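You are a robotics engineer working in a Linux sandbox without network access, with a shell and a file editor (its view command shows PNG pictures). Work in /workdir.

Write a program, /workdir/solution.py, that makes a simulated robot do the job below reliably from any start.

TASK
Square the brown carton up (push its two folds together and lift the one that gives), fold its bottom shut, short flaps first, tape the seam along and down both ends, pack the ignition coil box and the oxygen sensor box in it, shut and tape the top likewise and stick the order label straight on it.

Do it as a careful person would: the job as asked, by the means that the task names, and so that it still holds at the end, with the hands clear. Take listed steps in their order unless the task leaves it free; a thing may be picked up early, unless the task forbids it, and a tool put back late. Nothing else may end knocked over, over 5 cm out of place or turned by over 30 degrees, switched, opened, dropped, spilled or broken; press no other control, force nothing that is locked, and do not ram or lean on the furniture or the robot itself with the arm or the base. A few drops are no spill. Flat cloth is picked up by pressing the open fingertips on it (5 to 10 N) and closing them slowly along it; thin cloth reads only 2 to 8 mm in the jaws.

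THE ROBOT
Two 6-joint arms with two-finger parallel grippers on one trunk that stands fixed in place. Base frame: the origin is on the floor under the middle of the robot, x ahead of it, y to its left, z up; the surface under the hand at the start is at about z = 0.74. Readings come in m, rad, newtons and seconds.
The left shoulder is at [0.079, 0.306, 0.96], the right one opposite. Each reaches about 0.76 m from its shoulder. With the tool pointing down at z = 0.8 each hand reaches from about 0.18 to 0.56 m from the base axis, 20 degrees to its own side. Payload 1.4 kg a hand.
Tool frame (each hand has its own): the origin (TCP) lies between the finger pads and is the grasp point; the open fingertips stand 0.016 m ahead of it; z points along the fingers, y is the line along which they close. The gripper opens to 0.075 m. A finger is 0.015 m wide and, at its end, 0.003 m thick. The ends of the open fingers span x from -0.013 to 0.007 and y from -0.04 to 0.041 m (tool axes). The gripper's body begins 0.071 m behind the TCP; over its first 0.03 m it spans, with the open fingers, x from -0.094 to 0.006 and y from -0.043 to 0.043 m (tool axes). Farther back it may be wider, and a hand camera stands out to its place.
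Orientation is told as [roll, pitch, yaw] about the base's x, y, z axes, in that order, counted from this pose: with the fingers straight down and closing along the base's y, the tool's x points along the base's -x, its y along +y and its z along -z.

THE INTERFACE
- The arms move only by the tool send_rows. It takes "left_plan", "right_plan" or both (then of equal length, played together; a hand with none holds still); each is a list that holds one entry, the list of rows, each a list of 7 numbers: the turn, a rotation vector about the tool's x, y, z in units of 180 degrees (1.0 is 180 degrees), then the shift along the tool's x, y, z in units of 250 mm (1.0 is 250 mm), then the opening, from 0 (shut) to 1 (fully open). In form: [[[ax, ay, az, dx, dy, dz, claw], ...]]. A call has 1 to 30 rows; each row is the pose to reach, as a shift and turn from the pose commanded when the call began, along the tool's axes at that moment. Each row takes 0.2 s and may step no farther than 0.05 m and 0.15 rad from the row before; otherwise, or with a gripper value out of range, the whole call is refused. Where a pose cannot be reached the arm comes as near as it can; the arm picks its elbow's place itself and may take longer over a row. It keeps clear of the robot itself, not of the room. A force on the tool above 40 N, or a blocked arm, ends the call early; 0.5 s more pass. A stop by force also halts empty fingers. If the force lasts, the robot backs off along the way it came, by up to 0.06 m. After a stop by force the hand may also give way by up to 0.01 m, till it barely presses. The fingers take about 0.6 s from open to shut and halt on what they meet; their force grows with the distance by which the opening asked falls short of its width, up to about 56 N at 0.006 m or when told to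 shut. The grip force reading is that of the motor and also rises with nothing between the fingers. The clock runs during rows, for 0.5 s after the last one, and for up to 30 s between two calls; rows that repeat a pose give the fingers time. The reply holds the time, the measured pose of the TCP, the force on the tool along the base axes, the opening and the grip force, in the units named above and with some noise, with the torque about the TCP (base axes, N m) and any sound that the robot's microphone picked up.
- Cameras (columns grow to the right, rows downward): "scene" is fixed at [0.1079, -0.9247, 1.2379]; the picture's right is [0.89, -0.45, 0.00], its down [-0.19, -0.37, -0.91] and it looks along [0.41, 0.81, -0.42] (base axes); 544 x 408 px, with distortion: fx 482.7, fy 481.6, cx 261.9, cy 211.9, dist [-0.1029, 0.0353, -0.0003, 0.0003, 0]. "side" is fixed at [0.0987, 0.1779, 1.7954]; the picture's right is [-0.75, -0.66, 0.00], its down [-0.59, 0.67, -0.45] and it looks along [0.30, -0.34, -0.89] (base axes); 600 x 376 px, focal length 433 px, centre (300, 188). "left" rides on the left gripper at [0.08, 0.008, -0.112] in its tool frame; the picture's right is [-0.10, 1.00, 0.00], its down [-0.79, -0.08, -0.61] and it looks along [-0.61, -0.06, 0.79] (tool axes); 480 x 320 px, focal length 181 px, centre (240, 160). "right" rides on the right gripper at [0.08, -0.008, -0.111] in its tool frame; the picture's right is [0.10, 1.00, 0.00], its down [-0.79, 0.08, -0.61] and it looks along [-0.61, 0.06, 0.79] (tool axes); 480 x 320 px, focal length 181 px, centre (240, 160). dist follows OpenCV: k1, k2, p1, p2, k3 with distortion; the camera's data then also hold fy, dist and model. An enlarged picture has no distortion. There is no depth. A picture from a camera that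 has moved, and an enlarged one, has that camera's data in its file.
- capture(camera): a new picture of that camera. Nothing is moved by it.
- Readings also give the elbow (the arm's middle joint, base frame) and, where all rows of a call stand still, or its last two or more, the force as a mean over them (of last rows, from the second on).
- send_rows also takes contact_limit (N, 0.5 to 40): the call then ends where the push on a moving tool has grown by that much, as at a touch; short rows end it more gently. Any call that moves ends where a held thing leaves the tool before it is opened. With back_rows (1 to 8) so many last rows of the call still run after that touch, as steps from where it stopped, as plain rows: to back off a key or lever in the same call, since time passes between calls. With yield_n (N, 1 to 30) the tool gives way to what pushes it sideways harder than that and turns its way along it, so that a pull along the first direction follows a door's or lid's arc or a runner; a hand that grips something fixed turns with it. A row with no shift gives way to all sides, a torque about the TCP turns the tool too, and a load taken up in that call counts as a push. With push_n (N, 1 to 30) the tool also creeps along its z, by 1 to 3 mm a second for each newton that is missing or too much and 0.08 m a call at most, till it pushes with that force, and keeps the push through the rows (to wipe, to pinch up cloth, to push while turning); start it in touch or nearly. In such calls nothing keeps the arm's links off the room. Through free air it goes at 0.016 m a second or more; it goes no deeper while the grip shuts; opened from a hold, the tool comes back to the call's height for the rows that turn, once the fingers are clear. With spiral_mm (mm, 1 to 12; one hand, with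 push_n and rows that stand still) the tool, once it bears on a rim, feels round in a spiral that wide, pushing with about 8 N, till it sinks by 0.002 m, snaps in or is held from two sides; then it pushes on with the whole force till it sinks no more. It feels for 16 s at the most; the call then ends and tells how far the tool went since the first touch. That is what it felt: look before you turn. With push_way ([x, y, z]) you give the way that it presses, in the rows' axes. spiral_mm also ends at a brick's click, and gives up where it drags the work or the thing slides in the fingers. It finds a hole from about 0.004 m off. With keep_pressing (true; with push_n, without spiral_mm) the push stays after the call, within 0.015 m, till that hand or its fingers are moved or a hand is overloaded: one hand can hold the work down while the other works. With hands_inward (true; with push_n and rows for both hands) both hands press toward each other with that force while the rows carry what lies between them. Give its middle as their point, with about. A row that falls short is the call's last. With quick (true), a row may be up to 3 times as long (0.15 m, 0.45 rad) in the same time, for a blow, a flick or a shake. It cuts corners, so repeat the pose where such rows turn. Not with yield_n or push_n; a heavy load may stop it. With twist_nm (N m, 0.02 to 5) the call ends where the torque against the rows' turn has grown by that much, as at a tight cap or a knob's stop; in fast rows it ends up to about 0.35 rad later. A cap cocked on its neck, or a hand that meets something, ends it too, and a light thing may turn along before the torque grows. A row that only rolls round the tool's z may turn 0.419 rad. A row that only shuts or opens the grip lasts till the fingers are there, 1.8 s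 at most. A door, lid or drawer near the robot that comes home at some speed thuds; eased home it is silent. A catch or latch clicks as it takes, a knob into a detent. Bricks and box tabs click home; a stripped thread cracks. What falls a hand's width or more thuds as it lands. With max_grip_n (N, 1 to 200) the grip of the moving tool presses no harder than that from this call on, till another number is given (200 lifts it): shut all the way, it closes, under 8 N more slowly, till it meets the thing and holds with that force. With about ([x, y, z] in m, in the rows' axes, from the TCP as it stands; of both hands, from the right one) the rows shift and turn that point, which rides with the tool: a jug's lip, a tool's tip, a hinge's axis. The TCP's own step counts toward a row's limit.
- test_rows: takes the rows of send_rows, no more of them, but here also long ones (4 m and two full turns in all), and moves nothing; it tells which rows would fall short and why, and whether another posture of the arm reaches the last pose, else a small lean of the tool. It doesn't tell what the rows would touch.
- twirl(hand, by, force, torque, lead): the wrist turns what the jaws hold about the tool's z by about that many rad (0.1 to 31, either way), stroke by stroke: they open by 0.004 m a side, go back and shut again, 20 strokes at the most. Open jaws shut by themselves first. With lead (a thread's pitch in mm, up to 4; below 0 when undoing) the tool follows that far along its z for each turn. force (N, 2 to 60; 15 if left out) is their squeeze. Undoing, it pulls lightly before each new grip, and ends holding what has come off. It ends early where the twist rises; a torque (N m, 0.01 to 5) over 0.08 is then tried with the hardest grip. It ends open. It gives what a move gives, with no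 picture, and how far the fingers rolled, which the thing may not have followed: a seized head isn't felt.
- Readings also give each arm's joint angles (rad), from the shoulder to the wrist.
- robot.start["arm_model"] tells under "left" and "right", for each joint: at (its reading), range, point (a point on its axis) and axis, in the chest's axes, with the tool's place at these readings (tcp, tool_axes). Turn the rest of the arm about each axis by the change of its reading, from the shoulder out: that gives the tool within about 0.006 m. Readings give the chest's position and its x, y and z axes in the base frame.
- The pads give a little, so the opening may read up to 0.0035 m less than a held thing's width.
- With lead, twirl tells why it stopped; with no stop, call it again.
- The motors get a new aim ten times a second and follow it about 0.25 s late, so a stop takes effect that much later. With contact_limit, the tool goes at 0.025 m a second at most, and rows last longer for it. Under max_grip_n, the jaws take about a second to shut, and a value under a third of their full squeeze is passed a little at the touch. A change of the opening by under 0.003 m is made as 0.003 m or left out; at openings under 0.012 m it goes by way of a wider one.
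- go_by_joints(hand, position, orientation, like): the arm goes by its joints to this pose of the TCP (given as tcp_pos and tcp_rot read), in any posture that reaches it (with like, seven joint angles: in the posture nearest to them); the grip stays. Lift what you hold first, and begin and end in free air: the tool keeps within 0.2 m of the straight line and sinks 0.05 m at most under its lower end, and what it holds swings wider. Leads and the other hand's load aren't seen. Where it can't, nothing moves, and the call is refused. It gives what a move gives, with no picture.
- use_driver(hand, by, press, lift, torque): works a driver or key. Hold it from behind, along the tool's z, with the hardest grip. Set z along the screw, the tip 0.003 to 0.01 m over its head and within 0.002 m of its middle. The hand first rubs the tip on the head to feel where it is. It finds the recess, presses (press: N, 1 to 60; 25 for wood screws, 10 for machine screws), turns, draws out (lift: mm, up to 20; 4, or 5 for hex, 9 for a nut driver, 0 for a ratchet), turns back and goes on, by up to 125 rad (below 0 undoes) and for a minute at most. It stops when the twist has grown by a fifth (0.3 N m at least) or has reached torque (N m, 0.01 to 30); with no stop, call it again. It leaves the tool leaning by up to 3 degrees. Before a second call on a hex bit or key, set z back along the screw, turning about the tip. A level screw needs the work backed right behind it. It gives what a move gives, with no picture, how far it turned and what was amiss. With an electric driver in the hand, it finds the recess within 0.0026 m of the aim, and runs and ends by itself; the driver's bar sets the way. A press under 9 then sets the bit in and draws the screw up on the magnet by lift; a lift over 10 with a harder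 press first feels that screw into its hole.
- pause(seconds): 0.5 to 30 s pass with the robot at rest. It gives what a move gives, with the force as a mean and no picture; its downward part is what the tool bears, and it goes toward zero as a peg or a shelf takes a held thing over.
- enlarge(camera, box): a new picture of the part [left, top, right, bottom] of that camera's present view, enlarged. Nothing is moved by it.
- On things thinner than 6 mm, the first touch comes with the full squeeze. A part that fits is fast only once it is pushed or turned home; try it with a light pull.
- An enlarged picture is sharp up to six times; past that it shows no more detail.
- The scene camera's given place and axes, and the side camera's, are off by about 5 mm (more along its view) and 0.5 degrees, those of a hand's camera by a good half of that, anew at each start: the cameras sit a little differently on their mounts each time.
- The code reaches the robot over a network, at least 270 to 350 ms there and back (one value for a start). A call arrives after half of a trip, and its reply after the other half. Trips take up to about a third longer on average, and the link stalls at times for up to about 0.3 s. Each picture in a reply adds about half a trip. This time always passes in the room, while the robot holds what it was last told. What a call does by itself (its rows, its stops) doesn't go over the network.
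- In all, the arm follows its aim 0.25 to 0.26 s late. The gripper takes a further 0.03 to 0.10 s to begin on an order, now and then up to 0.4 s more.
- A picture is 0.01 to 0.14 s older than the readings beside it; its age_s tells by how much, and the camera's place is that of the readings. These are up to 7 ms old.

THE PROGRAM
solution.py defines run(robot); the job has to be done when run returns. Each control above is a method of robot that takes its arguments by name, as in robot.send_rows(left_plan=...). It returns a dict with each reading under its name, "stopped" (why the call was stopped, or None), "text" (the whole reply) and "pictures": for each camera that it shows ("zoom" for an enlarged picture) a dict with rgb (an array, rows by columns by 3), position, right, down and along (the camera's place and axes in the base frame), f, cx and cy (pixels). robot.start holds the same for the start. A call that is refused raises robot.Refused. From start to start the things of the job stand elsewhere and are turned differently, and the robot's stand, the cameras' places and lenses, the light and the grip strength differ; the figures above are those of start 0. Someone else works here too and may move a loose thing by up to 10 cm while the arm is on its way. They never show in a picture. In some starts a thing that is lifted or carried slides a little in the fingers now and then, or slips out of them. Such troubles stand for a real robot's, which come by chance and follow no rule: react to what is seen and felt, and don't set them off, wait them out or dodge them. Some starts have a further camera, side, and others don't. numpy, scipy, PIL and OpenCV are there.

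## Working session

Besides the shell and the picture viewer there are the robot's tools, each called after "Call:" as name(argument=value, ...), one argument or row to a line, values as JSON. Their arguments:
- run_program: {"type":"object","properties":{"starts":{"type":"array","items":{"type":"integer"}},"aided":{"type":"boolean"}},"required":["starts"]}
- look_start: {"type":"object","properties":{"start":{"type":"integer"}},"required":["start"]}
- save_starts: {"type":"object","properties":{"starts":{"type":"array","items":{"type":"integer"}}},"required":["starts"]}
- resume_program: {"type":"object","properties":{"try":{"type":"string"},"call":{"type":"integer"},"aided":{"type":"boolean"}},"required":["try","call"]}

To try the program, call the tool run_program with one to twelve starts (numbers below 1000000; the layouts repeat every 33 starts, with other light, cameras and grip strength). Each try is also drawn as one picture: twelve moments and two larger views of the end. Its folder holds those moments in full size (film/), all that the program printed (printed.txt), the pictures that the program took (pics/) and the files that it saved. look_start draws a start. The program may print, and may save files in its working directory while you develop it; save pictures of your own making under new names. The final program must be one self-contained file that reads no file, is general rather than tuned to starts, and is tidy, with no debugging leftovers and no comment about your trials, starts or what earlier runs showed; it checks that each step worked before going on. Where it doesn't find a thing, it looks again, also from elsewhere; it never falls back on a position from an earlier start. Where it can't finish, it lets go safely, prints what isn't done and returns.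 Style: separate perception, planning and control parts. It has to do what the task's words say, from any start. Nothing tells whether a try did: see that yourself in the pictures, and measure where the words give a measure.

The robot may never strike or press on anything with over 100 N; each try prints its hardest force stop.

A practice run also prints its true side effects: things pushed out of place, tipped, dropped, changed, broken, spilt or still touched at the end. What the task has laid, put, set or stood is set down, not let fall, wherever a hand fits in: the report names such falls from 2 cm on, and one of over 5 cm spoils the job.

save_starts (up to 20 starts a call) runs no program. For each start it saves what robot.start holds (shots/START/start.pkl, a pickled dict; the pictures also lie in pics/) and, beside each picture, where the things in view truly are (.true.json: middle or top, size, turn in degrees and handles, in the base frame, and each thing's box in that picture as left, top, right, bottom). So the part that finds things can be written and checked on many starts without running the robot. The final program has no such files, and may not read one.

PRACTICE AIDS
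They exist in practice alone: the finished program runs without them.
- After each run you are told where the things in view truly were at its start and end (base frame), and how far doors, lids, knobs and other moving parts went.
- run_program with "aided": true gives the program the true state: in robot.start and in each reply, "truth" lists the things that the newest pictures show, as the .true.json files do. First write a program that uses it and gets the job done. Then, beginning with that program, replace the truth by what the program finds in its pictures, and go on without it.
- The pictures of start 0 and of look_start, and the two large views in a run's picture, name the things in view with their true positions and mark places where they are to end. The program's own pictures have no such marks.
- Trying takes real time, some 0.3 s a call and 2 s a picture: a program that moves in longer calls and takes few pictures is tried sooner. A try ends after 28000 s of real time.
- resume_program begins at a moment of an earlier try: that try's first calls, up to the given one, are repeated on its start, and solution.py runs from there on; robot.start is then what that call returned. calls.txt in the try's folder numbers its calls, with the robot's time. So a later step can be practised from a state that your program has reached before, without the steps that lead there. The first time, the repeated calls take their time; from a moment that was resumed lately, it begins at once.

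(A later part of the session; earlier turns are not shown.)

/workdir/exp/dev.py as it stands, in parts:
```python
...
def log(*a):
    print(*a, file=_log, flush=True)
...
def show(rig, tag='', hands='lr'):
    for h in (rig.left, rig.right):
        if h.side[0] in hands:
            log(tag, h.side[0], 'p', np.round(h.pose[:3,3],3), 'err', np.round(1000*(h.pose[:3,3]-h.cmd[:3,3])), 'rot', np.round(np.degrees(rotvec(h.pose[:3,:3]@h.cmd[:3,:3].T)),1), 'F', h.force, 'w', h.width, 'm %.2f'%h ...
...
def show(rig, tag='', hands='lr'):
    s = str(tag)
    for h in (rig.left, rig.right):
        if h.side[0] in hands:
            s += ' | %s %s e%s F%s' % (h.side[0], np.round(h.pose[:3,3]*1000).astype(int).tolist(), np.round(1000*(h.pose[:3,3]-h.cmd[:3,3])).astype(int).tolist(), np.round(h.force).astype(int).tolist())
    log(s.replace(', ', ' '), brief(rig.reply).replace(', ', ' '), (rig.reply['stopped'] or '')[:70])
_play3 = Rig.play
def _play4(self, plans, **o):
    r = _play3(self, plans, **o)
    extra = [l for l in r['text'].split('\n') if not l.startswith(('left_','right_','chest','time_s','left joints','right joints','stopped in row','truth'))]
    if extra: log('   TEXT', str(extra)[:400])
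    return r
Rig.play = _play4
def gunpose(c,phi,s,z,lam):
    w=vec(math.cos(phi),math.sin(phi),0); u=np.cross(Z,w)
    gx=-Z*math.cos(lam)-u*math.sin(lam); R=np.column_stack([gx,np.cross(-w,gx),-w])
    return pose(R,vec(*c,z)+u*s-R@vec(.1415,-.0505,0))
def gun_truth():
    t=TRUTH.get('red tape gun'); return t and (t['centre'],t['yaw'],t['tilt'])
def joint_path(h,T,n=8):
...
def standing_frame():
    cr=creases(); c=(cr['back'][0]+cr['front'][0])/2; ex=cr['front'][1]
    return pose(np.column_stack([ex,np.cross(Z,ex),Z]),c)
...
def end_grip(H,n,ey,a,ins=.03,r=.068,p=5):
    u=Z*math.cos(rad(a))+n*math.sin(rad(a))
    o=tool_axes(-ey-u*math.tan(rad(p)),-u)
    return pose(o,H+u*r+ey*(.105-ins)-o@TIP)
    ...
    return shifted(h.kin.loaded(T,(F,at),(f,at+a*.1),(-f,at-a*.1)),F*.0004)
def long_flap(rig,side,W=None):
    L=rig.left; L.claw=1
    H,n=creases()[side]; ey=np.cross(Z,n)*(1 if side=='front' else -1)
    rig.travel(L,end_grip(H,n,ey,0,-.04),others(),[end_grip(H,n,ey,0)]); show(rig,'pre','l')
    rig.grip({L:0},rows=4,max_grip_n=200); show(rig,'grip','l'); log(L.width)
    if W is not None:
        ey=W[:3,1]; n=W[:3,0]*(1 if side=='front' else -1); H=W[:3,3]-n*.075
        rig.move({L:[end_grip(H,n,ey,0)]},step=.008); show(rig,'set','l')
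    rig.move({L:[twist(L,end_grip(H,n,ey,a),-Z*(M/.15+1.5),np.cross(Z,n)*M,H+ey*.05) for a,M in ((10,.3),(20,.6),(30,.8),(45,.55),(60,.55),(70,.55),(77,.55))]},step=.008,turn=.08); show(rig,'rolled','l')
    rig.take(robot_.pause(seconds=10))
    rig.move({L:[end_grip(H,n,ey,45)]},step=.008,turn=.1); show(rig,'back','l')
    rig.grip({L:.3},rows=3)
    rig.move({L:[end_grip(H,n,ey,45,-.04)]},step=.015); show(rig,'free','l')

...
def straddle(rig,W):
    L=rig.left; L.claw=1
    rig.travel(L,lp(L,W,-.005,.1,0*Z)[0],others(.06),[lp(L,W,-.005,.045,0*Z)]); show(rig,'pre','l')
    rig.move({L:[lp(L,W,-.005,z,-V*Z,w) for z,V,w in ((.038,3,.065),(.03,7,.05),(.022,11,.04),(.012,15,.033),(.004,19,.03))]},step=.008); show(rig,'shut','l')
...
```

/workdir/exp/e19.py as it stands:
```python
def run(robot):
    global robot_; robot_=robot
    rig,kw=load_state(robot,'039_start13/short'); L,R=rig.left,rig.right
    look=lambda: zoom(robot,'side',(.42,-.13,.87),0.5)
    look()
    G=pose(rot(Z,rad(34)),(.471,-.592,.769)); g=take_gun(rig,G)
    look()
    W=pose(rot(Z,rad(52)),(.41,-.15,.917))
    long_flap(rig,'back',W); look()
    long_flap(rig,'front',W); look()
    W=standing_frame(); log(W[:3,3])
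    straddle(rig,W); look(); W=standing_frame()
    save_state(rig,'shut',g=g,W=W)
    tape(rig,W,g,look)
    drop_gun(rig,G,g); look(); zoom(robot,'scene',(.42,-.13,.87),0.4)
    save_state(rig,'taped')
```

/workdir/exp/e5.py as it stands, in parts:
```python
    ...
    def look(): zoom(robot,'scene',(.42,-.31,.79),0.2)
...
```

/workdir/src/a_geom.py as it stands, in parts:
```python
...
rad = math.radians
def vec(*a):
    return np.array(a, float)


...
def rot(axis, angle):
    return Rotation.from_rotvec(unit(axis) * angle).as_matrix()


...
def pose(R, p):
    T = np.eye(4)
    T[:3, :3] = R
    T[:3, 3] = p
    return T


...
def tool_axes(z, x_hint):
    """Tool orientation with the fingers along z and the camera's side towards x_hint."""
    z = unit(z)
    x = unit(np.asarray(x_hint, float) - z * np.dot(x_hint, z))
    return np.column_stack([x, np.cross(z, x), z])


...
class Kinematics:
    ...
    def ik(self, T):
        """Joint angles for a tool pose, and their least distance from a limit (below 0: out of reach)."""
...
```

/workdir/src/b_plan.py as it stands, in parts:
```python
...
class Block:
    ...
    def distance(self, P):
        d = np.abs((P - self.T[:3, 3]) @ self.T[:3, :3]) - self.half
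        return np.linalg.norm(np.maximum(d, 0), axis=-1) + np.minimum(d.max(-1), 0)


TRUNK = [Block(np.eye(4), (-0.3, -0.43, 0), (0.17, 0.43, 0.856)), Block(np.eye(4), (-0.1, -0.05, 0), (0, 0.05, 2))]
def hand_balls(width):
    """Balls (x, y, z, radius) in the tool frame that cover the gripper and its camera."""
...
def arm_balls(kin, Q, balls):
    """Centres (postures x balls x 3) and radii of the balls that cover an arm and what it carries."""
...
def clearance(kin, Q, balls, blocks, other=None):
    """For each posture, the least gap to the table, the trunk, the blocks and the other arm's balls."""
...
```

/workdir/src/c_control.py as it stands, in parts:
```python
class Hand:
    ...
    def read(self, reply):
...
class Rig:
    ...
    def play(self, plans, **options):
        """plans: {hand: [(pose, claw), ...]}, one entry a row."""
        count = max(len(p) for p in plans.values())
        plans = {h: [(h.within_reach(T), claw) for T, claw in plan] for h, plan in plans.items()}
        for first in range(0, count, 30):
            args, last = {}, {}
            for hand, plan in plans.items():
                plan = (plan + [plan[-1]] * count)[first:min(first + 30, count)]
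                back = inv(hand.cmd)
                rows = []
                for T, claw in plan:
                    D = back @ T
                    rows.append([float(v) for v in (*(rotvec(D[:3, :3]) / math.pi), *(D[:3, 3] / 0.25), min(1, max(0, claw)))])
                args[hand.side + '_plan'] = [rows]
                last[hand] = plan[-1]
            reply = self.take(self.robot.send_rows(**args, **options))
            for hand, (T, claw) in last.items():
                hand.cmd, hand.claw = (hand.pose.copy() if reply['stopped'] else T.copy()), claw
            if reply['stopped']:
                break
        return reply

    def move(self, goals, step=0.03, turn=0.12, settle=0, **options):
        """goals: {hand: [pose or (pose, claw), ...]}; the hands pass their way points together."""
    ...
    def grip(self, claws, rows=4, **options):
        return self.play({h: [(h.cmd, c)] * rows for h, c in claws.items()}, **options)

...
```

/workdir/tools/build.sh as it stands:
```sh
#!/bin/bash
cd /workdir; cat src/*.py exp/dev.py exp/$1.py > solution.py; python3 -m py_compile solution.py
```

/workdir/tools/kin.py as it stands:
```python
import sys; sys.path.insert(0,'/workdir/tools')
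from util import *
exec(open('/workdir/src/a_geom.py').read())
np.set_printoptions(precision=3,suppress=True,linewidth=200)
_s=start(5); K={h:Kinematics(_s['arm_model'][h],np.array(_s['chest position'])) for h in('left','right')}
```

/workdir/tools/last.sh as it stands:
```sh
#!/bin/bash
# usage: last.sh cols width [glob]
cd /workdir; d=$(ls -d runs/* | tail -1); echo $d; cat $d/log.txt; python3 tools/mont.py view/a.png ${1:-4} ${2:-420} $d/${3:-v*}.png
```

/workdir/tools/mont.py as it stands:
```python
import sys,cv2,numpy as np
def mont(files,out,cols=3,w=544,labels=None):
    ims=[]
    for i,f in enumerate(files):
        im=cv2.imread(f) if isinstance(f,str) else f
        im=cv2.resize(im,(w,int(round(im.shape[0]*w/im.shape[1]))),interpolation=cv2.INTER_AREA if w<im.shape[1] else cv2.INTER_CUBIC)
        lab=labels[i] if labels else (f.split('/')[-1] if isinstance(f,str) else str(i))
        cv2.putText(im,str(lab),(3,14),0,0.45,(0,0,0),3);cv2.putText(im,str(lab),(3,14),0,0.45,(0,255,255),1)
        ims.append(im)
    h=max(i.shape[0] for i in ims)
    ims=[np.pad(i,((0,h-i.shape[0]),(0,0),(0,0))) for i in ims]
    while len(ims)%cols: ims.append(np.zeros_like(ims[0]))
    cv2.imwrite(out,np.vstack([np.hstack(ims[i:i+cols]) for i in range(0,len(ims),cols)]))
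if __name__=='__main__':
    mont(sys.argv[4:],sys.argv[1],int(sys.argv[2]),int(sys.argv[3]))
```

```bash
cd /workdir && tools/last.sh 4 390
```

```text
runs/045_start13
      route right [0.021 0.093] 0.041
gun | r [433 -638 775] e[1 -4 10] F[0 0 1]  C=[0.33 -0.154 0.866] y-77 t90 bbf=-1 lbf=82 ltf=1 lw=87 rbf=82 
0.0218
      route left [0.131 0.026] 0.041
pre | l [457 -36 991] e[0 3 3] F[-2 1 1]  C=[0.33 -0.154 0.866] y-77 t90 bbf=-1 lbf=82 ltf=1 lw=87 rbf=82 
grip | l [457 -36 991] e[0 2 2] F[0 1 -1]  C=[0.334 -0.159 0.874] y-75 t93 bbf=-1 lbf=82 ltf=1 lw=87 rbf=82 
0.0027
set | l [389 -36 994] e[4 -1 6] F[1 1 1]  C=[0.377 -0.206 0.867] y-36 t90 lbf=82 ltf=1 lw=87 rbf=82 
rolled | l [343 -94 943] e[5 -14 53] F[0 -1 7]  C=[0.367 -0.221 0.867] y-39 t90 bbf=78 btf=2 lbf=89 ltf=1 lw=91 rbf=89 
back | l [354 -79 976] e[1 -4 8] F[2 -2 0]  C=[0.365 -0.218 0.868] y-38 t90 bbf=46 btf=2 ftf=1 lbf=86 ltf=1 lw=90 rbf=87 
free | l [301 -32 964] e[3 -1 -4] F[2 -2 -1]  C=[0.366 -0.219 0.866] y-38 t90 bbf=45 btf=2 ftf=1 lbf=86 ltf=1 lw=90 rbf=86 
      route left [0.037 0.029] 0.041
pre | l [294 -161 991] e[-1 2 2] F[-1 3 0]  C=[0.366 -0.219 0.866] y-38 t90 bbf=45 btf=2 ftf=1 lbf=86 ltf=1 lw=90 rbf=86 
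grip | l [295 -162 990] e[0 2 2] F[0 1 1]  C=[0.374 -0.209 0.867] y-37 t90 bbf=44 btf=1 ftf=1 lbf=86 ltf=1 lw=90 rbf=87 
0.0027
set | l [292 -158 991] e[0 -4 3] F[2 -2 0]  C=[0.373 -0.205 0.867] y-36 t90 bbf=44 btf=1 lbf=86 ltf=1 lw=90 rbf=87 
   TEXT ["left hand out of reach, approached as far as the arm can: row 13 (row 13: the arm would meet the robot's body; short by 0.004 m and 0.035 rad)"]
rolled | l [308 -133 981] e[-19 -46 106] F[-2 1 6]  C=[0.373 -0.203 0.866] y-36 t90 bbf=44 btf=2 fbf=29 lbf=86 ltf=1 lw=90 rbf=86 
   TEXT ["left hand out of reach, approached as far as the arm can: row 1 (row 1: the arm would meet the robot's body; short by 0.004 m and 0.017 rad)"]
back | l [308 -133 981] e[-16 -20 13] F[0 0 7]  C=[0.373 -0.203 0.866] y-36 t90 bbf=44 btf=1 fbf=30 lbf=86 ltf=1 lw=90 rbf=86 
   TEXT ["left hand out of reach, approached as far as the arm can: row 1 (row 1: the arm would meet the robot's body; short by 0.014 m and 0.0 rad)"]
free | l [303 -124 944] e[35 -53 -23] F[0 -1 3]  C=[0.375 -0.185 0.866] y-42 t90 bbf=44 btf=2 fbf=15 lbf=95 ltf=1 lw=90 rbf=86 
[ 0.4254 -0.1294  0.917 ]
      route left [0.026 0.038] 0.102
   TEXT ['left hand out of reach, approached as far as the arm can: row 1 (row 1: the arm is stretched; short by 0.02 m and 0.07 rad)']
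pre | l [270 -303 1082] e[-103 -215 105] F[0 3 0]  C=[0.373 -0.221 0.866] y-28 t90 bbf=44 fbf=12 lbf=87 ltf=1 lw=90 rbf=86 
   TEXT ['left hand out of reach, approached as far as the arm can: row 3 (row 3: the arm is stretched; short by 0.006 m and 0.017 rad)']
shut | l [269 -302 1070] e[-54 -273 227] F[0 2 0]  C=[0.373 -0.221 0.866] y-28 t90 bbf=44 fbf=12 lbf=87 ltf=1 lw=90 rbf=86 
STATE shut time 302.2
      route right [ 0.057 -0.03 ] -0.003
   TEXT ['right hand out of reach, approached as far as the arm can: row 3 (row 3: the arm would meet the other arm; short by 0.015 m and 0.105 rad)']
   TEXT ['right hand out of reach, approached as far as the arm can: row 5 (row 5: the arm would meet the other arm; short by 0.01 m and 0.052 rad)']
(-0.121, -0.06, -3, 6) roller [-68. -78.  44.] lean -33 [ 2.  -1.6 -2.8]  C=[0.354, -0.195, 0.866] y-29 t90 b
   TEXT ['right hand out of reach, approached as far as the arm can: row 3 (row 3: the arm would meet the other arm; short by 0.006 m and 0.0 rad)']
(-0.121, -0.012, -3, 6) roller [-67. -80.  66.] lean -32 [-2.4  1.3 -5.8]  C=[0.354, -0.195, 0.866] y-29 t90 b
   TEXT ['right hand out of reach, approached as far as the arm can: row 1 (row 1: the arm would meet the other arm; short by 0.007 m and 0.052 rad)']
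(-0.1, 0.02, 3) roller [-67. -80.  66.] lean -32 [-2.7  1.4 -5.4]  C=[0.354, -0.195, 0.866] y-29 t90 b
   TEXT ['right hand out of reach, approached as far as the arm can: row 3 (row 3: the arm would meet the other arm; short by 0.008 m and 0.017 rad)']
(-0.1, 0.014, 3, 0, -5) roller [-66. -69.  56.] lean -34 [ 1.5 -1.5 -2.3]  C=[0.346, -0.189, 0.866] y-30 t90 b
   TEXT ['right hand out of reach, approached as far as the arm can: row 1 (row 1: the arm would meet the other arm; short by 0.007 m and 0.0 rad)']
(-0.01, 0.014, 5, 0, -5) roller [-66. -69.  56.] lean -34 [ 2.7 -1.6 -3.2]  C=[0.346, -0.189, 0.866] y-30 t90 b
   TEXT ['left hand out of reach, approached as far as the arm can: row 2 (row 2: the arm would meet the other arm; short by 0.014 m and 0.035 rad)']
hold | l [268 -298 1057] e[-119 -263 244] F[1 -4 2]  C=[0.346 -0.189 0.866] y-30 t90 bbf=44 fbf=13 lbf=87 ltf=1 lw=90 rbf=86 
   TEXT ['right hand out of reach, approached as far as the arm can: row 1 (row 1: the arm would meet the other arm; short by 0.008 m and 0.017 rad)']
(0.103, 0.014, 48, 0, -5) roller [-66. -69.  56.] lean -34 [ 1.7 -1.2 -2.9]  C=[0.346, -0.189, 0.866] y-30 t90 b
   TEXT ['right hand out of reach, approached as far as the arm can: row 10 (row 10: the arm would meet the other arm; short by 0.007 m and 0.017 rad)']
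(0.13, -0.014, 56) roller [-71. -97.  72.] lean -29 [-1.2  0.9 -6.1]  C=[0.346, -0.189, 0.866] y-30 t90 b
   TEXT ['left hand out of reach, approached as far as the arm can: row 1 (row 1: the arm would meet the other arm; short by 0.014 m and 0.052 rad)']
(0.121, -0.014, 56, -6) roller [-123.  -98.   27.] lean -24 [-1.8  0.9 -4.1]  C=[0.346, -0.189, 0.866] y-30 t90 b
   TEXT ['right hand out of reach, approached as far as the arm can: row 1 (row 1: the arm would meet the other arm; short by 0.006 m and 0.0 rad)']
(0.121, -0.06, 56, -6) roller [-123.  -97.   26.] lean -24 [ 1.5 -1.7 -3. ]  C=[0.346, -0.189, 0.866] y-30 t90 b
(0.121, -0.06, 46, -6) roller [-117. -109.   17.] lean -31 [-2.3  1.7 -5.6]  C=[0.346, -0.189, 0.866] y-30 t90 b
(0.121, -0.06, 38, -6) roller [-109. -126.    7.] lean -37 [-3.2  1.7 -6.6]  C=[0.346, -0.189, 0.866] y-30 t90 b
(0.121, -0.06, 30, -6) roller [ -99. -152.   -2.] lean -40 [-1.6  1.8 -3.8]  C=[0.346, -0.189, 0.866] y-30 t90 b
   TEXT ['right hand out of reach, approached as far as the arm can: row 15 (row 15: the arm is stretched; short by 0.008 m and 0.0 rad)']
(0.05, 0.09, 15) roller [ -85. -178.   12.] lean -49 [-0.1  0.  -2.8]  C=[0.346, -0.189, 0.866] y-30 t90 b
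off | l [160 -205 1169] e[-195 -184 180] F[1 -2 1]  C=[0.346 -0.189 0.866] y-30 t90 bbf=44 fbf=13 lbf=87 ltf=1 lw=90 rbf=86 
      route right [0.029 0.057] 0.042
   TEXT ['right hand out of reach, approached as far as the arm can: row 1 (row 1: the arm is stretched; short by 0.014 m and 0.07 rad)']
   TEXT ['heard: thud']
STATE taped time 358.2
```

View /workdir/view/a.png

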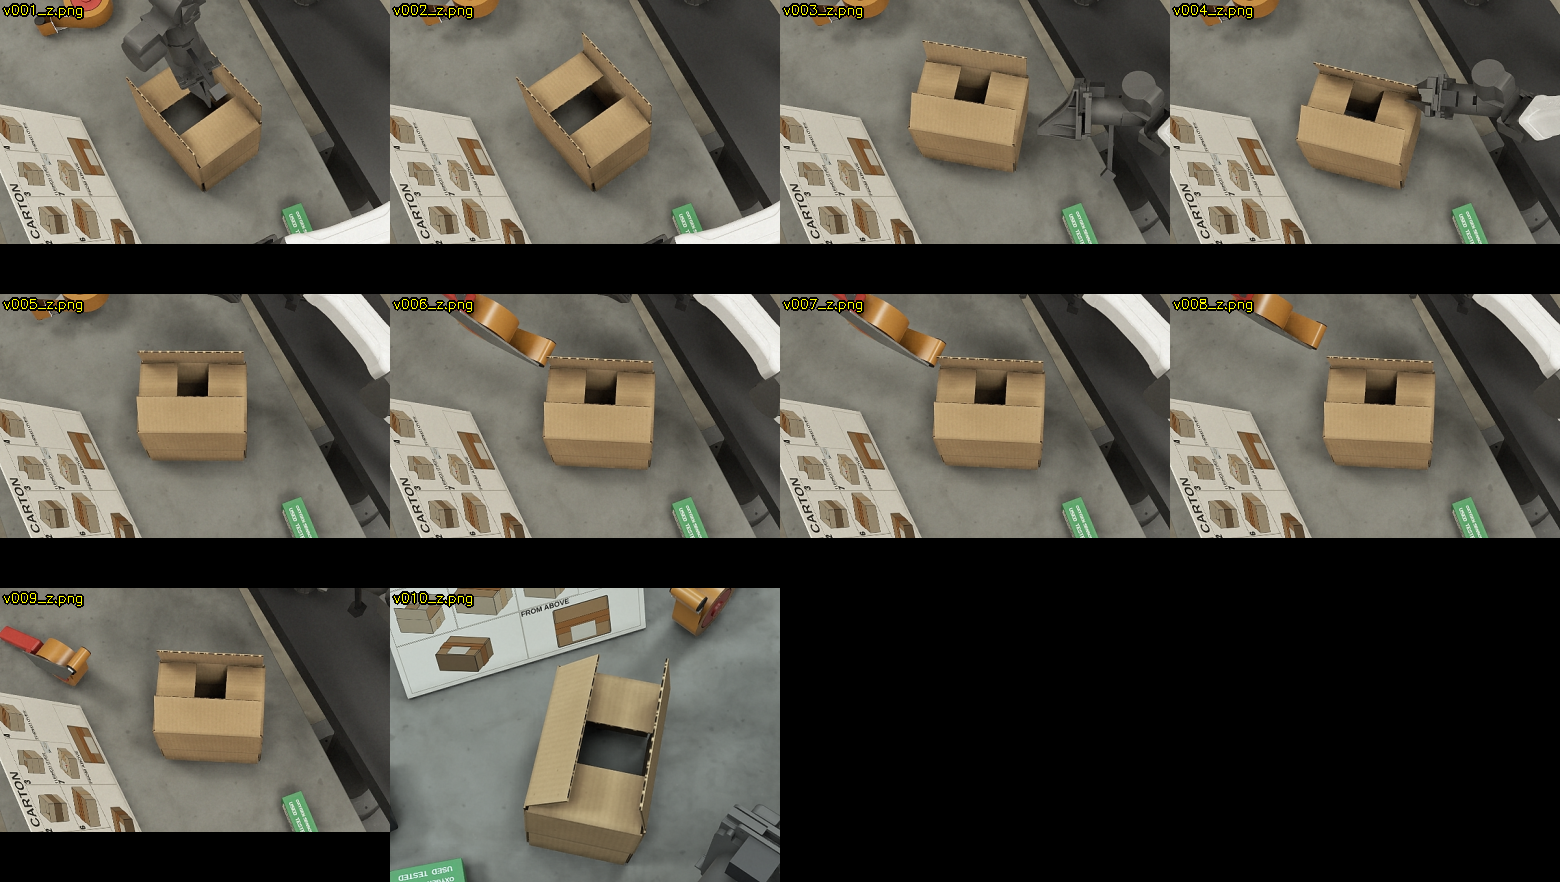

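```bash
cd /workdir
python3 - <<'E'
import re
p='src/c_control.py'; s=open(p).read()
s=s.replace("""            if reply['stopped']:
                break
        return reply
""","""            if 'approached as far as' in reply['text']:
                for hand in last:
                    hand.cmd = hand.pose.copy()
                raise RuntimeError('a row fell short')
            if reply['stopped']:
                break
        return reply
""")
open(p,'w').write(s)
p='exp/dev.py'; s=open(p).read()
s=s.replace("""def _play4(self, plans, **o):
    r = _play3(self, plans, **o)
""","""def _play4(self, plans, **o):
    n=max(len(p) for p in plans.values()); Q={h:np.array([h.kin.ik(T)[0] for T,_ in ((plans.get(h) or [(h.cmd,0)])+[(plans.get(h) or [(h.cmd,0)])[-1]]*n)[:n]]) for h in (self.left,self.right)}
    B={h:arm_balls(h.kin,Q[h],hand_balls(h.width)) for h in Q}
    for h in plans:
        c=min((b.distance(B[h][0])-B[h][1]).min() for b in TRUNK)
        if c<.02: log('   !! trunk',h.side,round(c,3))
    (P,a),(S,b)=B.values(); c=(np.linalg.norm(P[:,:,None]-S[:,None],axis=3)-a[:,None]-b).min()
    if c<.02: log('   !! arms',round(c,3))
    try: r = _play3(self, plans, **o)
    except RuntimeError: log('   TEXT',[l for l in self.reply['text'].split('\\n') if 'as far as' in l]); raise
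""")
s=s.replace("def long_flap(rig,side,W=None):","def long_flap(rig,side,W=None,W2=None):")
s=s.replace("""    rig.grip({L:.3},rows=3)
    rig.move({L:[end_grip(H,n,ey,45,-.04)]}""","""    if W2 is not None:
        ey=W2[:3,1]; n=W2[:3,0]*(1 if side=='front' else -1); H=W2[:3,3]-n*.075
        rig.move({L:[end_grip(H,n,ey,45)]},step=.008,turn=.06); show(rig,'turned','l')
    rig.grip({L:.3},rows=3)
    rig.move({L:[end_grip(H,n,ey,45,-.04)]}""")
open(p,'w').write(s)
p='exp/e19.py'; s=open(p).read()
s=s.replace("""    W=pose(rot(Z,rad(52)),(.41,-.15,.917))
    long_flap(rig,'back',W); look()
    long_flap(rig,'front',W); look()
""","""    W=pose(rot(Z,rad(20)),(.41,-.14,.917))
    long_flap(rig,'front',W); look()
    long_flap(rig,'back',W,pose(rot(Z,rad(52)),(.42,-.14,.917))); look()
""").replace("W=standing_frame(); log(W[:3,3])","W=standing_frame(); log(W[:3,3]); W=W if robot.__class__.__name__!='Mock' else pose(rot(Z,rad(52)),(.42,-.14,.917))").replace("straddle(rig,W); look(); W=standing_frame()","straddle(rig,W); look(); W=standing_frame() if robot.__class__.__name__!='Mock' else W")
open(p,'w').write(s)
E
tools/build.sh e19; python3 tools/dry.py 13 039_start13/short; grep -E 'route|!!' /tmp/dry/log.txt
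```

```text
call ['60']
dry ok 59 calls 177 s
      route right [0.021 0.093] 0.041
      route left [0.131 0.032] 0.035
      route left [0.02  0.026] 0.037
      route left [-0.007  0.038] 0.044
      route right [ 0.057 -0.025] -0.007
   !! trunk right 0.018
      route right [0.035 0.057] 0.041
```

Call:
resume_program(
  try="039_start13",
  call=60,
  aided=true,
)

```text
start 13: the program ran to its end; ended at 410 s after 62 calls; force stops 0; side effects: none; picture: runs/046_start13/film.png
truly, at the start (base frame, m): brown carton middle [0.407, -0.147, 0.742], turned -106.0 degrees; ignition coil box middle [0.535, 0.071, 0.762], turned -91.0 degrees; brown carton inside top [0.364, -0.134, 0.818], turned -106.0 degrees; oxygen sensor box middle [0.316, 0.153, 0.76], turned 83.0 degrees; order label middle [0.425, 0.237, 0.815], turned -83.0 degrees; brown carton front bottom flap middle [0.322, -0.122, 0.742], turned to 0.0 degrees (shut 90.0, open 0.0); brown carton left bottom flap middle [0.334, -0.094, 0.748], turned to 0.0 degrees (shut 90.0, open 0.0); brown carton left wall middle [0.416, -0.118, 0.748], turned to 2.0 degrees (shut 90.0, open 0.0); brown carton back wall middle [0.365, -0.291, 0.751], turned to 178.0 degrees (shut 90.0, open 0.0); brown carton back bottom flap middle [0.28, -0.266, 0.751], turned to 0.0 degrees (shut 90.0, open 0.0); brown carton front top flap middle [0.492, -0.172, 0.742], turned to 0.0 degrees (shut 90.0, open 0.0); brown carton left top flap middle [0.497, -0.142, 0.748], turned to 0.0 degrees (shut 90.0, open 0.0); brown carton back top flap middle [0.45, -0.316, 0.751], turned to 0.0 degrees (shut 90.0, open 0.0); label feeder middle [0.458, 0.241, 0.777], turned -83.0 degrees; red tape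 gun middle [0.473, -0.476, 0.769], turned -15.0 degrees; leaflet middle [0.723, -0.099, 0.873], turned -89.0 degrees
truly, at the end (base frame, m): brown carton middle [0.388, -0.209, 0.866], turned -34.0 degrees; ignition coil box middle [0.319, 0.307, 0.762], turned -92.0 degrees; brown carton inside top [0.431, -0.146, 0.911], turned -34.0 degrees; oxygen sensor box middle [0.316, 0.153, 0.76], turned 83.0 degrees; order label middle [0.425, 0.237, 0.815], turned -83.0 degrees; red tape gun middle [0.47, -0.596, 0.769], turned 33.0 degrees; brown carton left bottom flap middle [0.374, -0.107, 0.913], turned to 89.9 degrees (shut 90.0, open 0.0); brown carton back bottom flap middle [0.453, -0.114, 0.917], turned to 90.2 degrees (shut 90.0, open 0.0); brown carton left wall middle [0.343, -0.086, 0.866], turned to 89.6 degrees (shut 90.0, open 0.0); brown carton back wall middle [0.475, -0.083, 0.866], turned to 90.4 degrees (shut 90.0, open 0.0); brown carton front bottom flap middle [0.409, -0.178, 0.917], turned to 90.2 degrees (shut 90.0, open 0.0); brown carton left top flap middle [0.343, -0.086, 0.782], turned to 1.0 degrees (shut 90.0, open 0.0); brown carton right bottom flap middle [0.488, -0.184, 0.913], turned to 89.9 degrees (shut 90.0, open 0.0); brown carton back top flap middle [0.474, -0.083, 0.778], turned to 1.3 degrees (shut 90.0, open 0.0); brown carton right wall middle [0.52, -0.206, 0.866], turned to 89.6 degrees (shut 90.0, open 0.0); brown carton front top flap middle [0.388, -0.209, 0.778], turned to 0.9 degrees (shut 90.0, open 0.0)
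truly, parts that move: brown carton front bottom flap turns from 90 (shut) to 0 (open) degrees: 0 at the start, 0 to 90.3 on the way, 90.2 at the end; brown carton left bottom flap turns from 90 (shut) to 0 (open) degrees: 0 at the start, 0 to 90 on the way, 89.9 at the end; brown carton left wall turns from 90 (shut) to 0 (open) degrees: 2 at the start, 2 to 90.3 on the way, 89.6 at the end; brown carton back wall turns from 90 (shut) to 0 (open) degrees: 178 at the start, 89.7 to 178 on the way, 90.4 at the end; brown carton back bottom flap turns from 90 (shut) to 0 (open) degrees: 0 at the start, -3 to 90.2 on the way, 90.2 at the end; brown carton front top flap turns from 90 (shut) to 0 (open) degrees: 0 at the start, -0.5 to 1.6 on the way, 0.9 at the end; brown carton left top flap turns from 90 (shut) to 0 (open) degrees: 0 at the start, 0 to 1 on the way, 1 at the end; brown carton back top flap turns from 90 (shut) to 0 (open) degrees: 0 at the start, -0.2 to 2.4 on the way, 1.3 at the end
```

```bash
cd /workdir && tools/last.sh 4 390 | cut -c1-170
```

```text
runs/046_start13
      route right [0.021 0.093] 0.041
gun | r [434 -637 774] e[1 -4 9] F[0 0 0]  C=[0.33 -0.154 0.866] y-77 t90 bbf=-1 lbf=82 ltf=1 lw=87 rbf=82 
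0.0218
      route left [0.131 0.032] 0.035
pre | l [309 -63 985] e[-1 3 -3] F[-1 3 0]  C=[0.33 -0.154 0.866] y-77 t90 bbf=-1 lbf=82 ltf=1 lw=87 rbf=82 
grip | l [309 -65 986] e[-1 1 -2] F[0 1 0]  C=[0.341 -0.152 0.867] y-75 t90 bbf=-1 fbf=3 lbf=82 ltf=1 lw=89 rbf=82 
0.0023
set | l [306 -80 989] e[-3 0 0] F[0 1 -1]  C=[0.346 -0.164 0.868] y-69 t90 bbf=-1 fbf=2 lbf=82 ltf=1 lw=88 rbf=82 
rolled | l [369 -57 936] e[3 -6 43] F[-1 2 5]  C=[0.374 -0.166 0.866] y-66 t90 bbf=-1 btf=2 fbf=79 ftf=1 lbf=89 ltf=1 lw=88 rbf=89 
back | l [359 -62 967] e[3 1 0] F[2 -2 0]  C=[0.375 -0.163 0.867] y-65 t90 bbf=-1 btf=1 fbf=48 ftf=1 lbf=89 ltf=1 lw=87 rbf=85 
free | l [334 1 964] e[2 -2 -3] F[1 -2 0]  C=[0.374 -0.162 0.866] y-65 t90 bbf=-1 btf=1 fbf=46 ftf=1 lbf=89 ltf=1 lw=87 rbf=84 
      route left [0.036 0.026] 0.04
pre | l [474 -19 991] e[0 3 2] F[-2 1 0]  C=[0.374 -0.162 0.866] y-65 t90 bbf=-1 btf=1 fbf=46 ftf=1 lbf=89 ltf=1 lw=87 rbf=84 
grip | l [474 -20 990] e[0 3 2] F[-1 0 0]  C=[0.38 -0.166 0.872] y-63 t92 bbf=-1 btf=1 fbf=46 ftf=1 lbf=89 ltf=1 lw=87 rbf=84 
0.0027
set | l [458 -28 990] e[8 1 2] F[2 0 0]  C=[0.359 -0.168 0.866] y-66 t90 bbf=-3 fbf=46 ftf=1 lbf=89 ltf=1 lw=87 rbf=84 
rolled | l [392 -50 947] e[17 -7 70] F[1 2 7]  C=[0.349 -0.167 0.866] y-69 t90 bbf=77 fbf=42 ftf=1 lbf=89 ltf=1 lw=90 rbf=89 
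back | l [408 -45 978] e[6 1 10] F[-1 0 0]  C=[0.345 -0.169 0.866] y-69 t90 bbf=45 fbf=42 ftf=2 lbf=86 ltf=1 lw=90 rbf=87 
turned | l [365 -63 975] e[1 2 7] F[0 3 3]  C=[0.376 -0.202 0.867] y-38 t90 bbf=45 fbf=42 ftf=1 lbf=86 ltf=1 lw=90 rbf=87 
free | l [311 -23 964] e[2 -1 -4] F[1 -1 -1]  C=[0.375 -0.201 0.866] y-37 t90 bbf=44 fbf=42 ftf=1 lbf=86 ltf=1 lw=90 rbf=87 
[ 0.4203 -0.1413  0.917 ]
      route left [0.03  0.038] 0.05
pre | l [363 -108 981] e[-1 -3 4] F[1 -2 3]  C=[0.375 -0.201 0.866] y-37 t90 bbf=49 fbf=50 ftf=1 lbf=87 ltf=1 lw=90 rbf=87 
shut | l [358 -103 936] e[42 -57 94] F[-1 1 22]  C=[0.377 -0.197 0.866] y-37 t90 bbf=89 btf=2 fbf=90 lbf=90 ltf=1 lw=90 rbf=90 
STATE shut time 315.2
      route right [ 0.057 -0.028] -0.012
(-0.121, -0.06, -3, 6) roller [   1. -121.  -57.] lean -3 [ 7.1 -5.8 -3.6]  C=[0.377, -0.198, 0.866] y-37 t90 b
   TEXT ['heard: rip']
(-0.121, -0.012, -3, 6) roller [   0. -121.  -13.] lean -3 [ 3.7 -2.7 -6.1]  C=[0.377, -0.198, 0.866] y-37 t90 b
(-0.1, 0.02, 3) roller [   3. -103.   24.] lean 4 [ 2.6  0.  -2.3]  C=[0.377, -0.198, 0.866] y-37 t90 b
   TEXT ['heard: rip']
(-0.1, 0.014, 3, 0, -5) roller [  -1. -102.   13.] lean 3 [ 1.6 -0.1  1.3]  C=[0.377, -0.198, 0.866] y-37 t90 b
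   TEXT ['heard: rip, rip, rip']
(-0.01, 0.014, 5, 0, -5) roller [  1. -19.  15.] lean 6 [ 1.3 -0.9  1.5]  C=[0.377, -0.198, 0.866] y-37 t90 b
hold | l [462 -92 937] e[47 -60 122] F[-3 4 22]  C=[0.375 -0.199 0.866] y-37 t90 bbf=90 fbf=90 lbf=90 ltf=1 lw=90 rbf=90 
   TEXT ['heard: rip']
(0.103, 0.014, 48, 0, -5) roller [  1. 101.  17.] lean 48 [ 0.2 -1.3  0.3]  C=[0.375, -0.199, 0.866] y-37 t90 b
   !! trunk right 0.018
(0.13, -0.014, 56) roller [  3. 130. -10.] lean 56 [ 0.5 -0.3 -3.8]  C=[0.375, -0.199, 0.866] y-37 t90 b
   TEXT ['heard: rip']
(0.121, -0.014, 56, -6) roller [ -4. 114.  -9.] lean 57 [-5.5  3.6 -3.8]  C=[0.382, -0.205, 0.866] y-35 t90 b
   TEXT ['heard: rip']
(0.121, -0.06, 56, -6) roller [ -1. 114. -53.] lean 57 [-5.2  3.5 -3.2]  C=[0.383, -0.205, 0.866] y-35 t90 b
(0.121, -0.06, 46, -6) roller [  1. 114. -55.] lean 47 [-5.   3.3 -5.2]  C=[0.383, -0.206, 0.866] y-35 t90 b
   TEXT ['heard: snap']
(0.121, -0.06, 38, -6) roller [  1. 110. -54.] lean 41 [-5.9  4.9 -4.6]  C=[0.385, -0.208, 0.866] y-34 t90 b
(0.121, -0.06, 30, -6) roller [ 11. 111. -45.] lean 33 [-7.6  4.2 -3.6]  C=[0.387, -0.209, 0.866] y-34 t90 b
(0.05, 0.09, 15) roller [ 4. 46. 96.] lean 17 [-1.7 -0.4 -6.2]  C=[0.387, -0.209, 0.866] y-34 t90 b
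off | l [392 2 987] e[0 -1 -3] F[2 -1 2]  C=[0.388 -0.209 0.866] y-34 t90 bbf=90 btf=1 fbf=90 ftf=1 lbf=90 ltf=1 lw=90 rbf=90 
      route right [0.035 0.057] 0.044
STATE taped time 408.6
```

View /workdir/view/a.png

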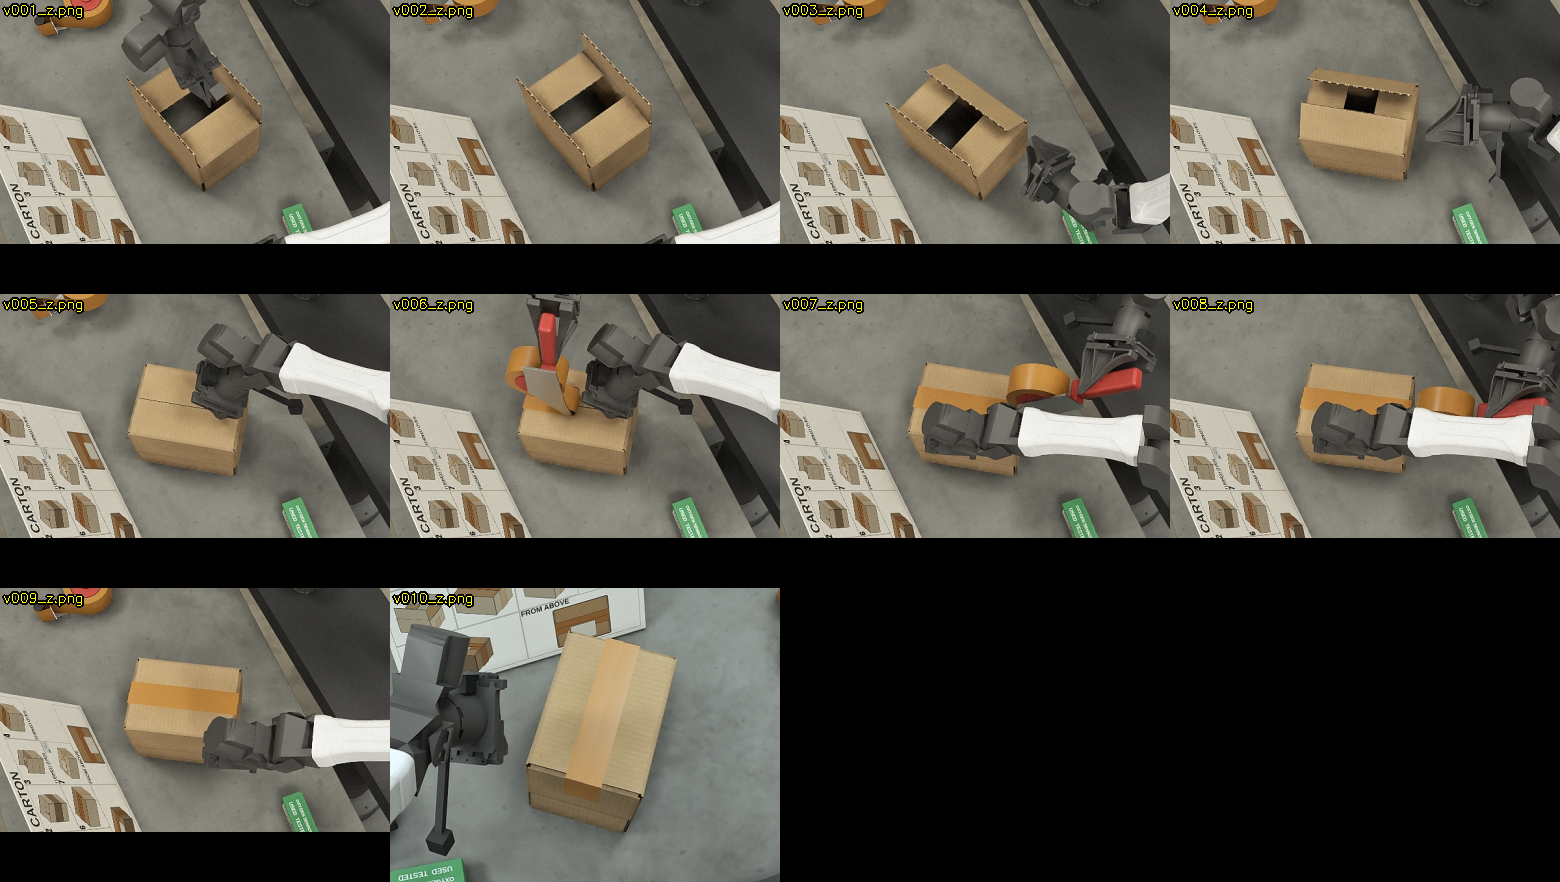

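```bash
cd /workdir
cat > /tmp/a.py <<'E'
import sys; sys.path.insert(0,'/workdir/tools')
from kin import *
exec(open('/workdir/src/b_plan.py').read())
TIP=vec(.002,0,.016)
def lathe(h,p,a,z):
    res=[]
    for rho in (-90,-45,0,45,90):
        o=tool_axes(a,-Z)@rot(Z,rad(rho)); q,m=K[h].ik(pose(o,vec(*p[:2],z+.07*math.cos(rad(rho)))-o@TIP)); res.append((m,clearance(K[h],q,hand_balls(.04),[])[0]))
    return np.min(res,0)
for z in (.82,.84):
  for c in ((.40,-.15),(.43,-.14),(.45,-.08),(.45,-.18),(.48,-.1)):
    s=''
    for psi in (0,10,20,30):
        w=rot(Z,rad(psi))@X; u=np.cross(Z,w); s+=' L%d %.2f/%.3f'%(psi,*lathe('left',vec(*c,0)+u*.109,-u,z))
    for psi in (50,60,70):
        w=rot(Z,rad(psi))@X; s+=' R%d %.2f/%.3f'%(psi,*lathe('right',vec(*c,0)-w*.079,w,z))
    print(z,c,s)
E
python3 /tmp/a.py
```

```text
0.82 (0.4, -0.15)  L0 -0.27/0.032 L10 -0.42/0.029 L20 -0.52/-0.011 L30 -0.55/-0.043 R50 -1.33/-0.081 R60 -1.06/-0.056 R70 -1.08/-0.019
0.82 (0.43, -0.14)  L0 -0.18/0.032 L10 -0.34/0.032 L20 -0.45/0.014 L30 -0.50/-0.019 R50 -1.13/-0.062 R60 -0.89/-0.028 R70 -0.65/0.011
0.82 (0.45, -0.08)  L0 -0.19/0.032 L10 -0.36/0.032 L20 -0.52/0.026 L30 -0.62/-0.010 R50 -0.96/-0.040 R60 -0.80/-0.009 R70 -0.60/0.028
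0.82 (0.45, -0.18)  L0 -0.05/0.032 L10 -0.18/0.032 L20 -0.28/0.032 L30 -0.31/0.003 R50 -0.95/-0.040 R60 -0.72/-0.005 R70 -1.08/-0.019
0.82 (0.48, -0.1)  L0 -0.06/0.032 L10 -0.22/0.032 L20 -0.36/0.032 L30 -0.45/0.020 R50 -0.81/-0.011 R60 -0.64/0.021 R70 -0.46/0.032
0.84 (0.4, -0.15)  L0 -0.23/0.052 L10 -0.38/0.029 L20 -0.48/-0.011 L30 -0.50/-0.043 R50 -1.33/-0.061 R60 -1.03/-0.056 R70 -1.08/0.001
0.84 (0.43, -0.14)  L0 -0.15/0.052 L10 -0.29/0.052 L20 -0.41/0.014 L30 -0.45/-0.019 R50 -1.10/-0.061 R60 -0.85/-0.028 R70 -0.61/0.011
0.84 (0.45, -0.08)  L0 -0.15/0.052 L10 -0.32/0.052 L20 -0.47/0.026 L30 -0.58/-0.010 R50 -0.92/-0.040 R60 -0.76/-0.009 R70 -0.56/0.028
0.84 (0.45, -0.18)  L0 -0.01/0.052 L10 -0.15/0.052 L20 -0.24/0.037 L30 -0.27/0.003 R50 -0.92/-0.040 R60 -0.67/-0.005 R70 -1.08/0.001
0.84 (0.48, -0.1)  L0 -0.02/0.052 L10 -0.18/0.052 L20 -0.32/0.052 L30 -0.41/0.020 R50 -0.76/-0.011 R60 -0.60/0.021 R70 -0.41/0.052
```

```bash
cd /workdir && cat > /tmp/a.py <<'E'
import sys; sys.path.insert(0,'/workdir/tools')
from kin import *
exec(open('/workdir/src/b_plan.py').read())
TIP=vec(.002,0,.016)
def end_grip(H,n,ey,a,ins=.03,r=.068,p=5):
    u=Z*math.cos(rad(a))+n*math.sin(rad(a))
    o=tool_axes(-ey-u*math.tan(rad(p)),-u)
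    return pose(o,H+u*r+ey*(.105-ins)-o@TIP)
for z in (.845,):
  for c in ((.38,-.2),(.42,-.15),(.42,-.22),(.46,-.15),(.46,-.22),(.42,-.28)):
   for psi in (0,20,40):
    s=''
    for side in (1,-1):
      for p in (-15,5,25,45):
        w=rot(Z,rad(psi))@X; u=np.cross(Z,w); H=vec(*c,z)-side*w*.075
        Q=[K['left'].ik(end_grip(H,side*w,u,a,ins,p=p)) for a,ins in ((0,-.03),(0,.03),(40,.03),(75,.03),(45,-.02))]
        s+=' %s%d %5.2f/%3d'%('FB'[side<0],p,min(m for q,m in Q),1000*clearance(K['left'],np.array([q for q,m in Q]),hand_balls(0),[]).min())
    print(c,psi,s)
E
python3 /tmp/a.py
```

```text
(0.38, -0.2) 0  F-15 -0.65/ 32 F5  0.30/ 78 F25  0.16/ 90 F45 -3.46/ 60 B-15 -0.49/ 32 B5  0.02/ 63 B25  0.12/ 30 B45  0.31/ 24
(0.38, -0.2) 20  F-15 -0.62/-10 F5  0.04/ 19 F25  0.47/ 31 F45  0.24/ 80 B-15 -0.47/ 31 B5 -0.09/ -2 B25  0.15/  1 B45  0.51/ 10
(0.38, -0.2) 40  F-15 -0.49/-50 F5 -0.09/-37 F25  0.19/  1 F45  0.61/ 47 B-15 -0.60/-30 B5 -0.01/-20 B25  0.37/ -2 B45  0.33/  8
(0.42, -0.15) 0  F-15 -0.77/ 32 F5  0.28/ 78 F25  0.08/ 90 F45 -4.41/ 58 B-15 -0.74/ 32 B5  0.03/ 78 B25  0.09/ 56 B45  0.24/ 40
(0.42, -0.15) 20  F-15 -0.71/ -7 F5  0.05/ 59 F25  0.40/ 64 F45  0.17/ 96 B-15 -0.51/ 32 B5 -0.14/ 23 B25  0.06/ 12 B45  0.38/ 24
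(0.42, -0.15) 40  F-15 -0.61/-24 F5 -0.13/-11 F25  0.20/ 16 F45  0.48/ 71 B-15 -0.63/-15 B5 -0.12/-17 B25  0.23/  3 B45  0.43/ 15
(0.42, -0.22) 0  F-15 -0.50/ 32 F5  0.43/ 78 F25  0.15/ 90 F45 -5.61/ 60 B-15 -0.34/ 32 B5  0.16/ 78 B25  0.25/ 62 B45 -0.54/ 45
(0.42, -0.22) 20  F-15 -0.47/ -1 F5  0.18/ 59 F25  0.53/ 64 F45  0.23/ 96 B-15 -0.32/ 32 B5  0.04/ 30 B25  0.25/ 16 B45  0.59/ 26
(0.42, -0.22) 40  F-15 -0.37/-24 F5  0.05/-11 F25  0.32/ 16 F45  0.60/ 71 B-15 -0.44/ -8 B5  0.10/-14 B25  0.45/  4 B45  0.39/ 15
(0.46, -0.15) 0  F-15 -0.69/ 32 F5  0.25/ 78 F25 -0.71/ 64 F45 -6.20/ 58 B-15 -0.69/ 32 B5  0.15/ 78 B25  0.20/ 89 B45 -0.55/ 67
(0.46, -0.15) 20  F-15 -0.60/ 17 F5  0.17/ 78 F25  0.36/ 90 F45  0.15/ 96 B-15 -0.41/ 32 B5 -0.04/ 58 B25  0.13/ 37 B45  0.42/ 40
(0.46, -0.15) 40  F-15 -0.53/-14 F5 -0.03/ 28 F25  0.31/ 34 F45  0.44/ 82 B-15 -0.51/ 14 B5 -0.04/  8 B25  0.27/ 13 B45  0.50/ 39
(0.46, -0.22) 0  F-15 -0.43/ 32 F5  0.39/ 78 F25  0.00/ 66 F45 -7.52/ 59 B-15 -0.27/ 32 B5  0.27/ 78 B25  0.34/ 90 B45 -1.84/ 73
(0.46, -0.22) 20  F-15 -0.39/ 25 F5  0.29/ 78 F25  0.48/ 90 F45  0.20/ 89 B-15 -0.22/ 32 B5  0.13/ 64 B25  0.31/ 43 B45  0.62/ 44
(0.46, -0.22) 40  F-15 -0.31/-10 F5  0.13/ 28 F25  0.42/ 34 F45  0.55/ 82 B-15 -0.34/ 22 B5  0.16/ 13 B25  0.48/ 16 B45  0.45/ 43
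(0.42, -0.28) 0  F-15 -0.31/ 32 F5  0.52/ 78 F25  0.22/ 80 F45 -6.54/ 61 B-15 -0.10/ 32 B5  0.30/ 78 B25  0.39/ 66 B45 -1.94/ 48
(0.42, -0.28) 20  F-15 -0.29/  2 F5  0.32/ 59 F25  0.62/ 64 F45  0.30/ 94 B-15 -0.16/ 32 B5  0.21/ 35 B25  0.43/ 19 B45  0.70/ 28
(0.42, -0.28) 40  F-15 -0.18/-25 F5  0.21/-11 F25  0.45/ 16 F45  0.69/ 71 B-15 -0.28/ -3 B5  0.28/-11 B25  0.65/  4 B45  0.36/ 15
```

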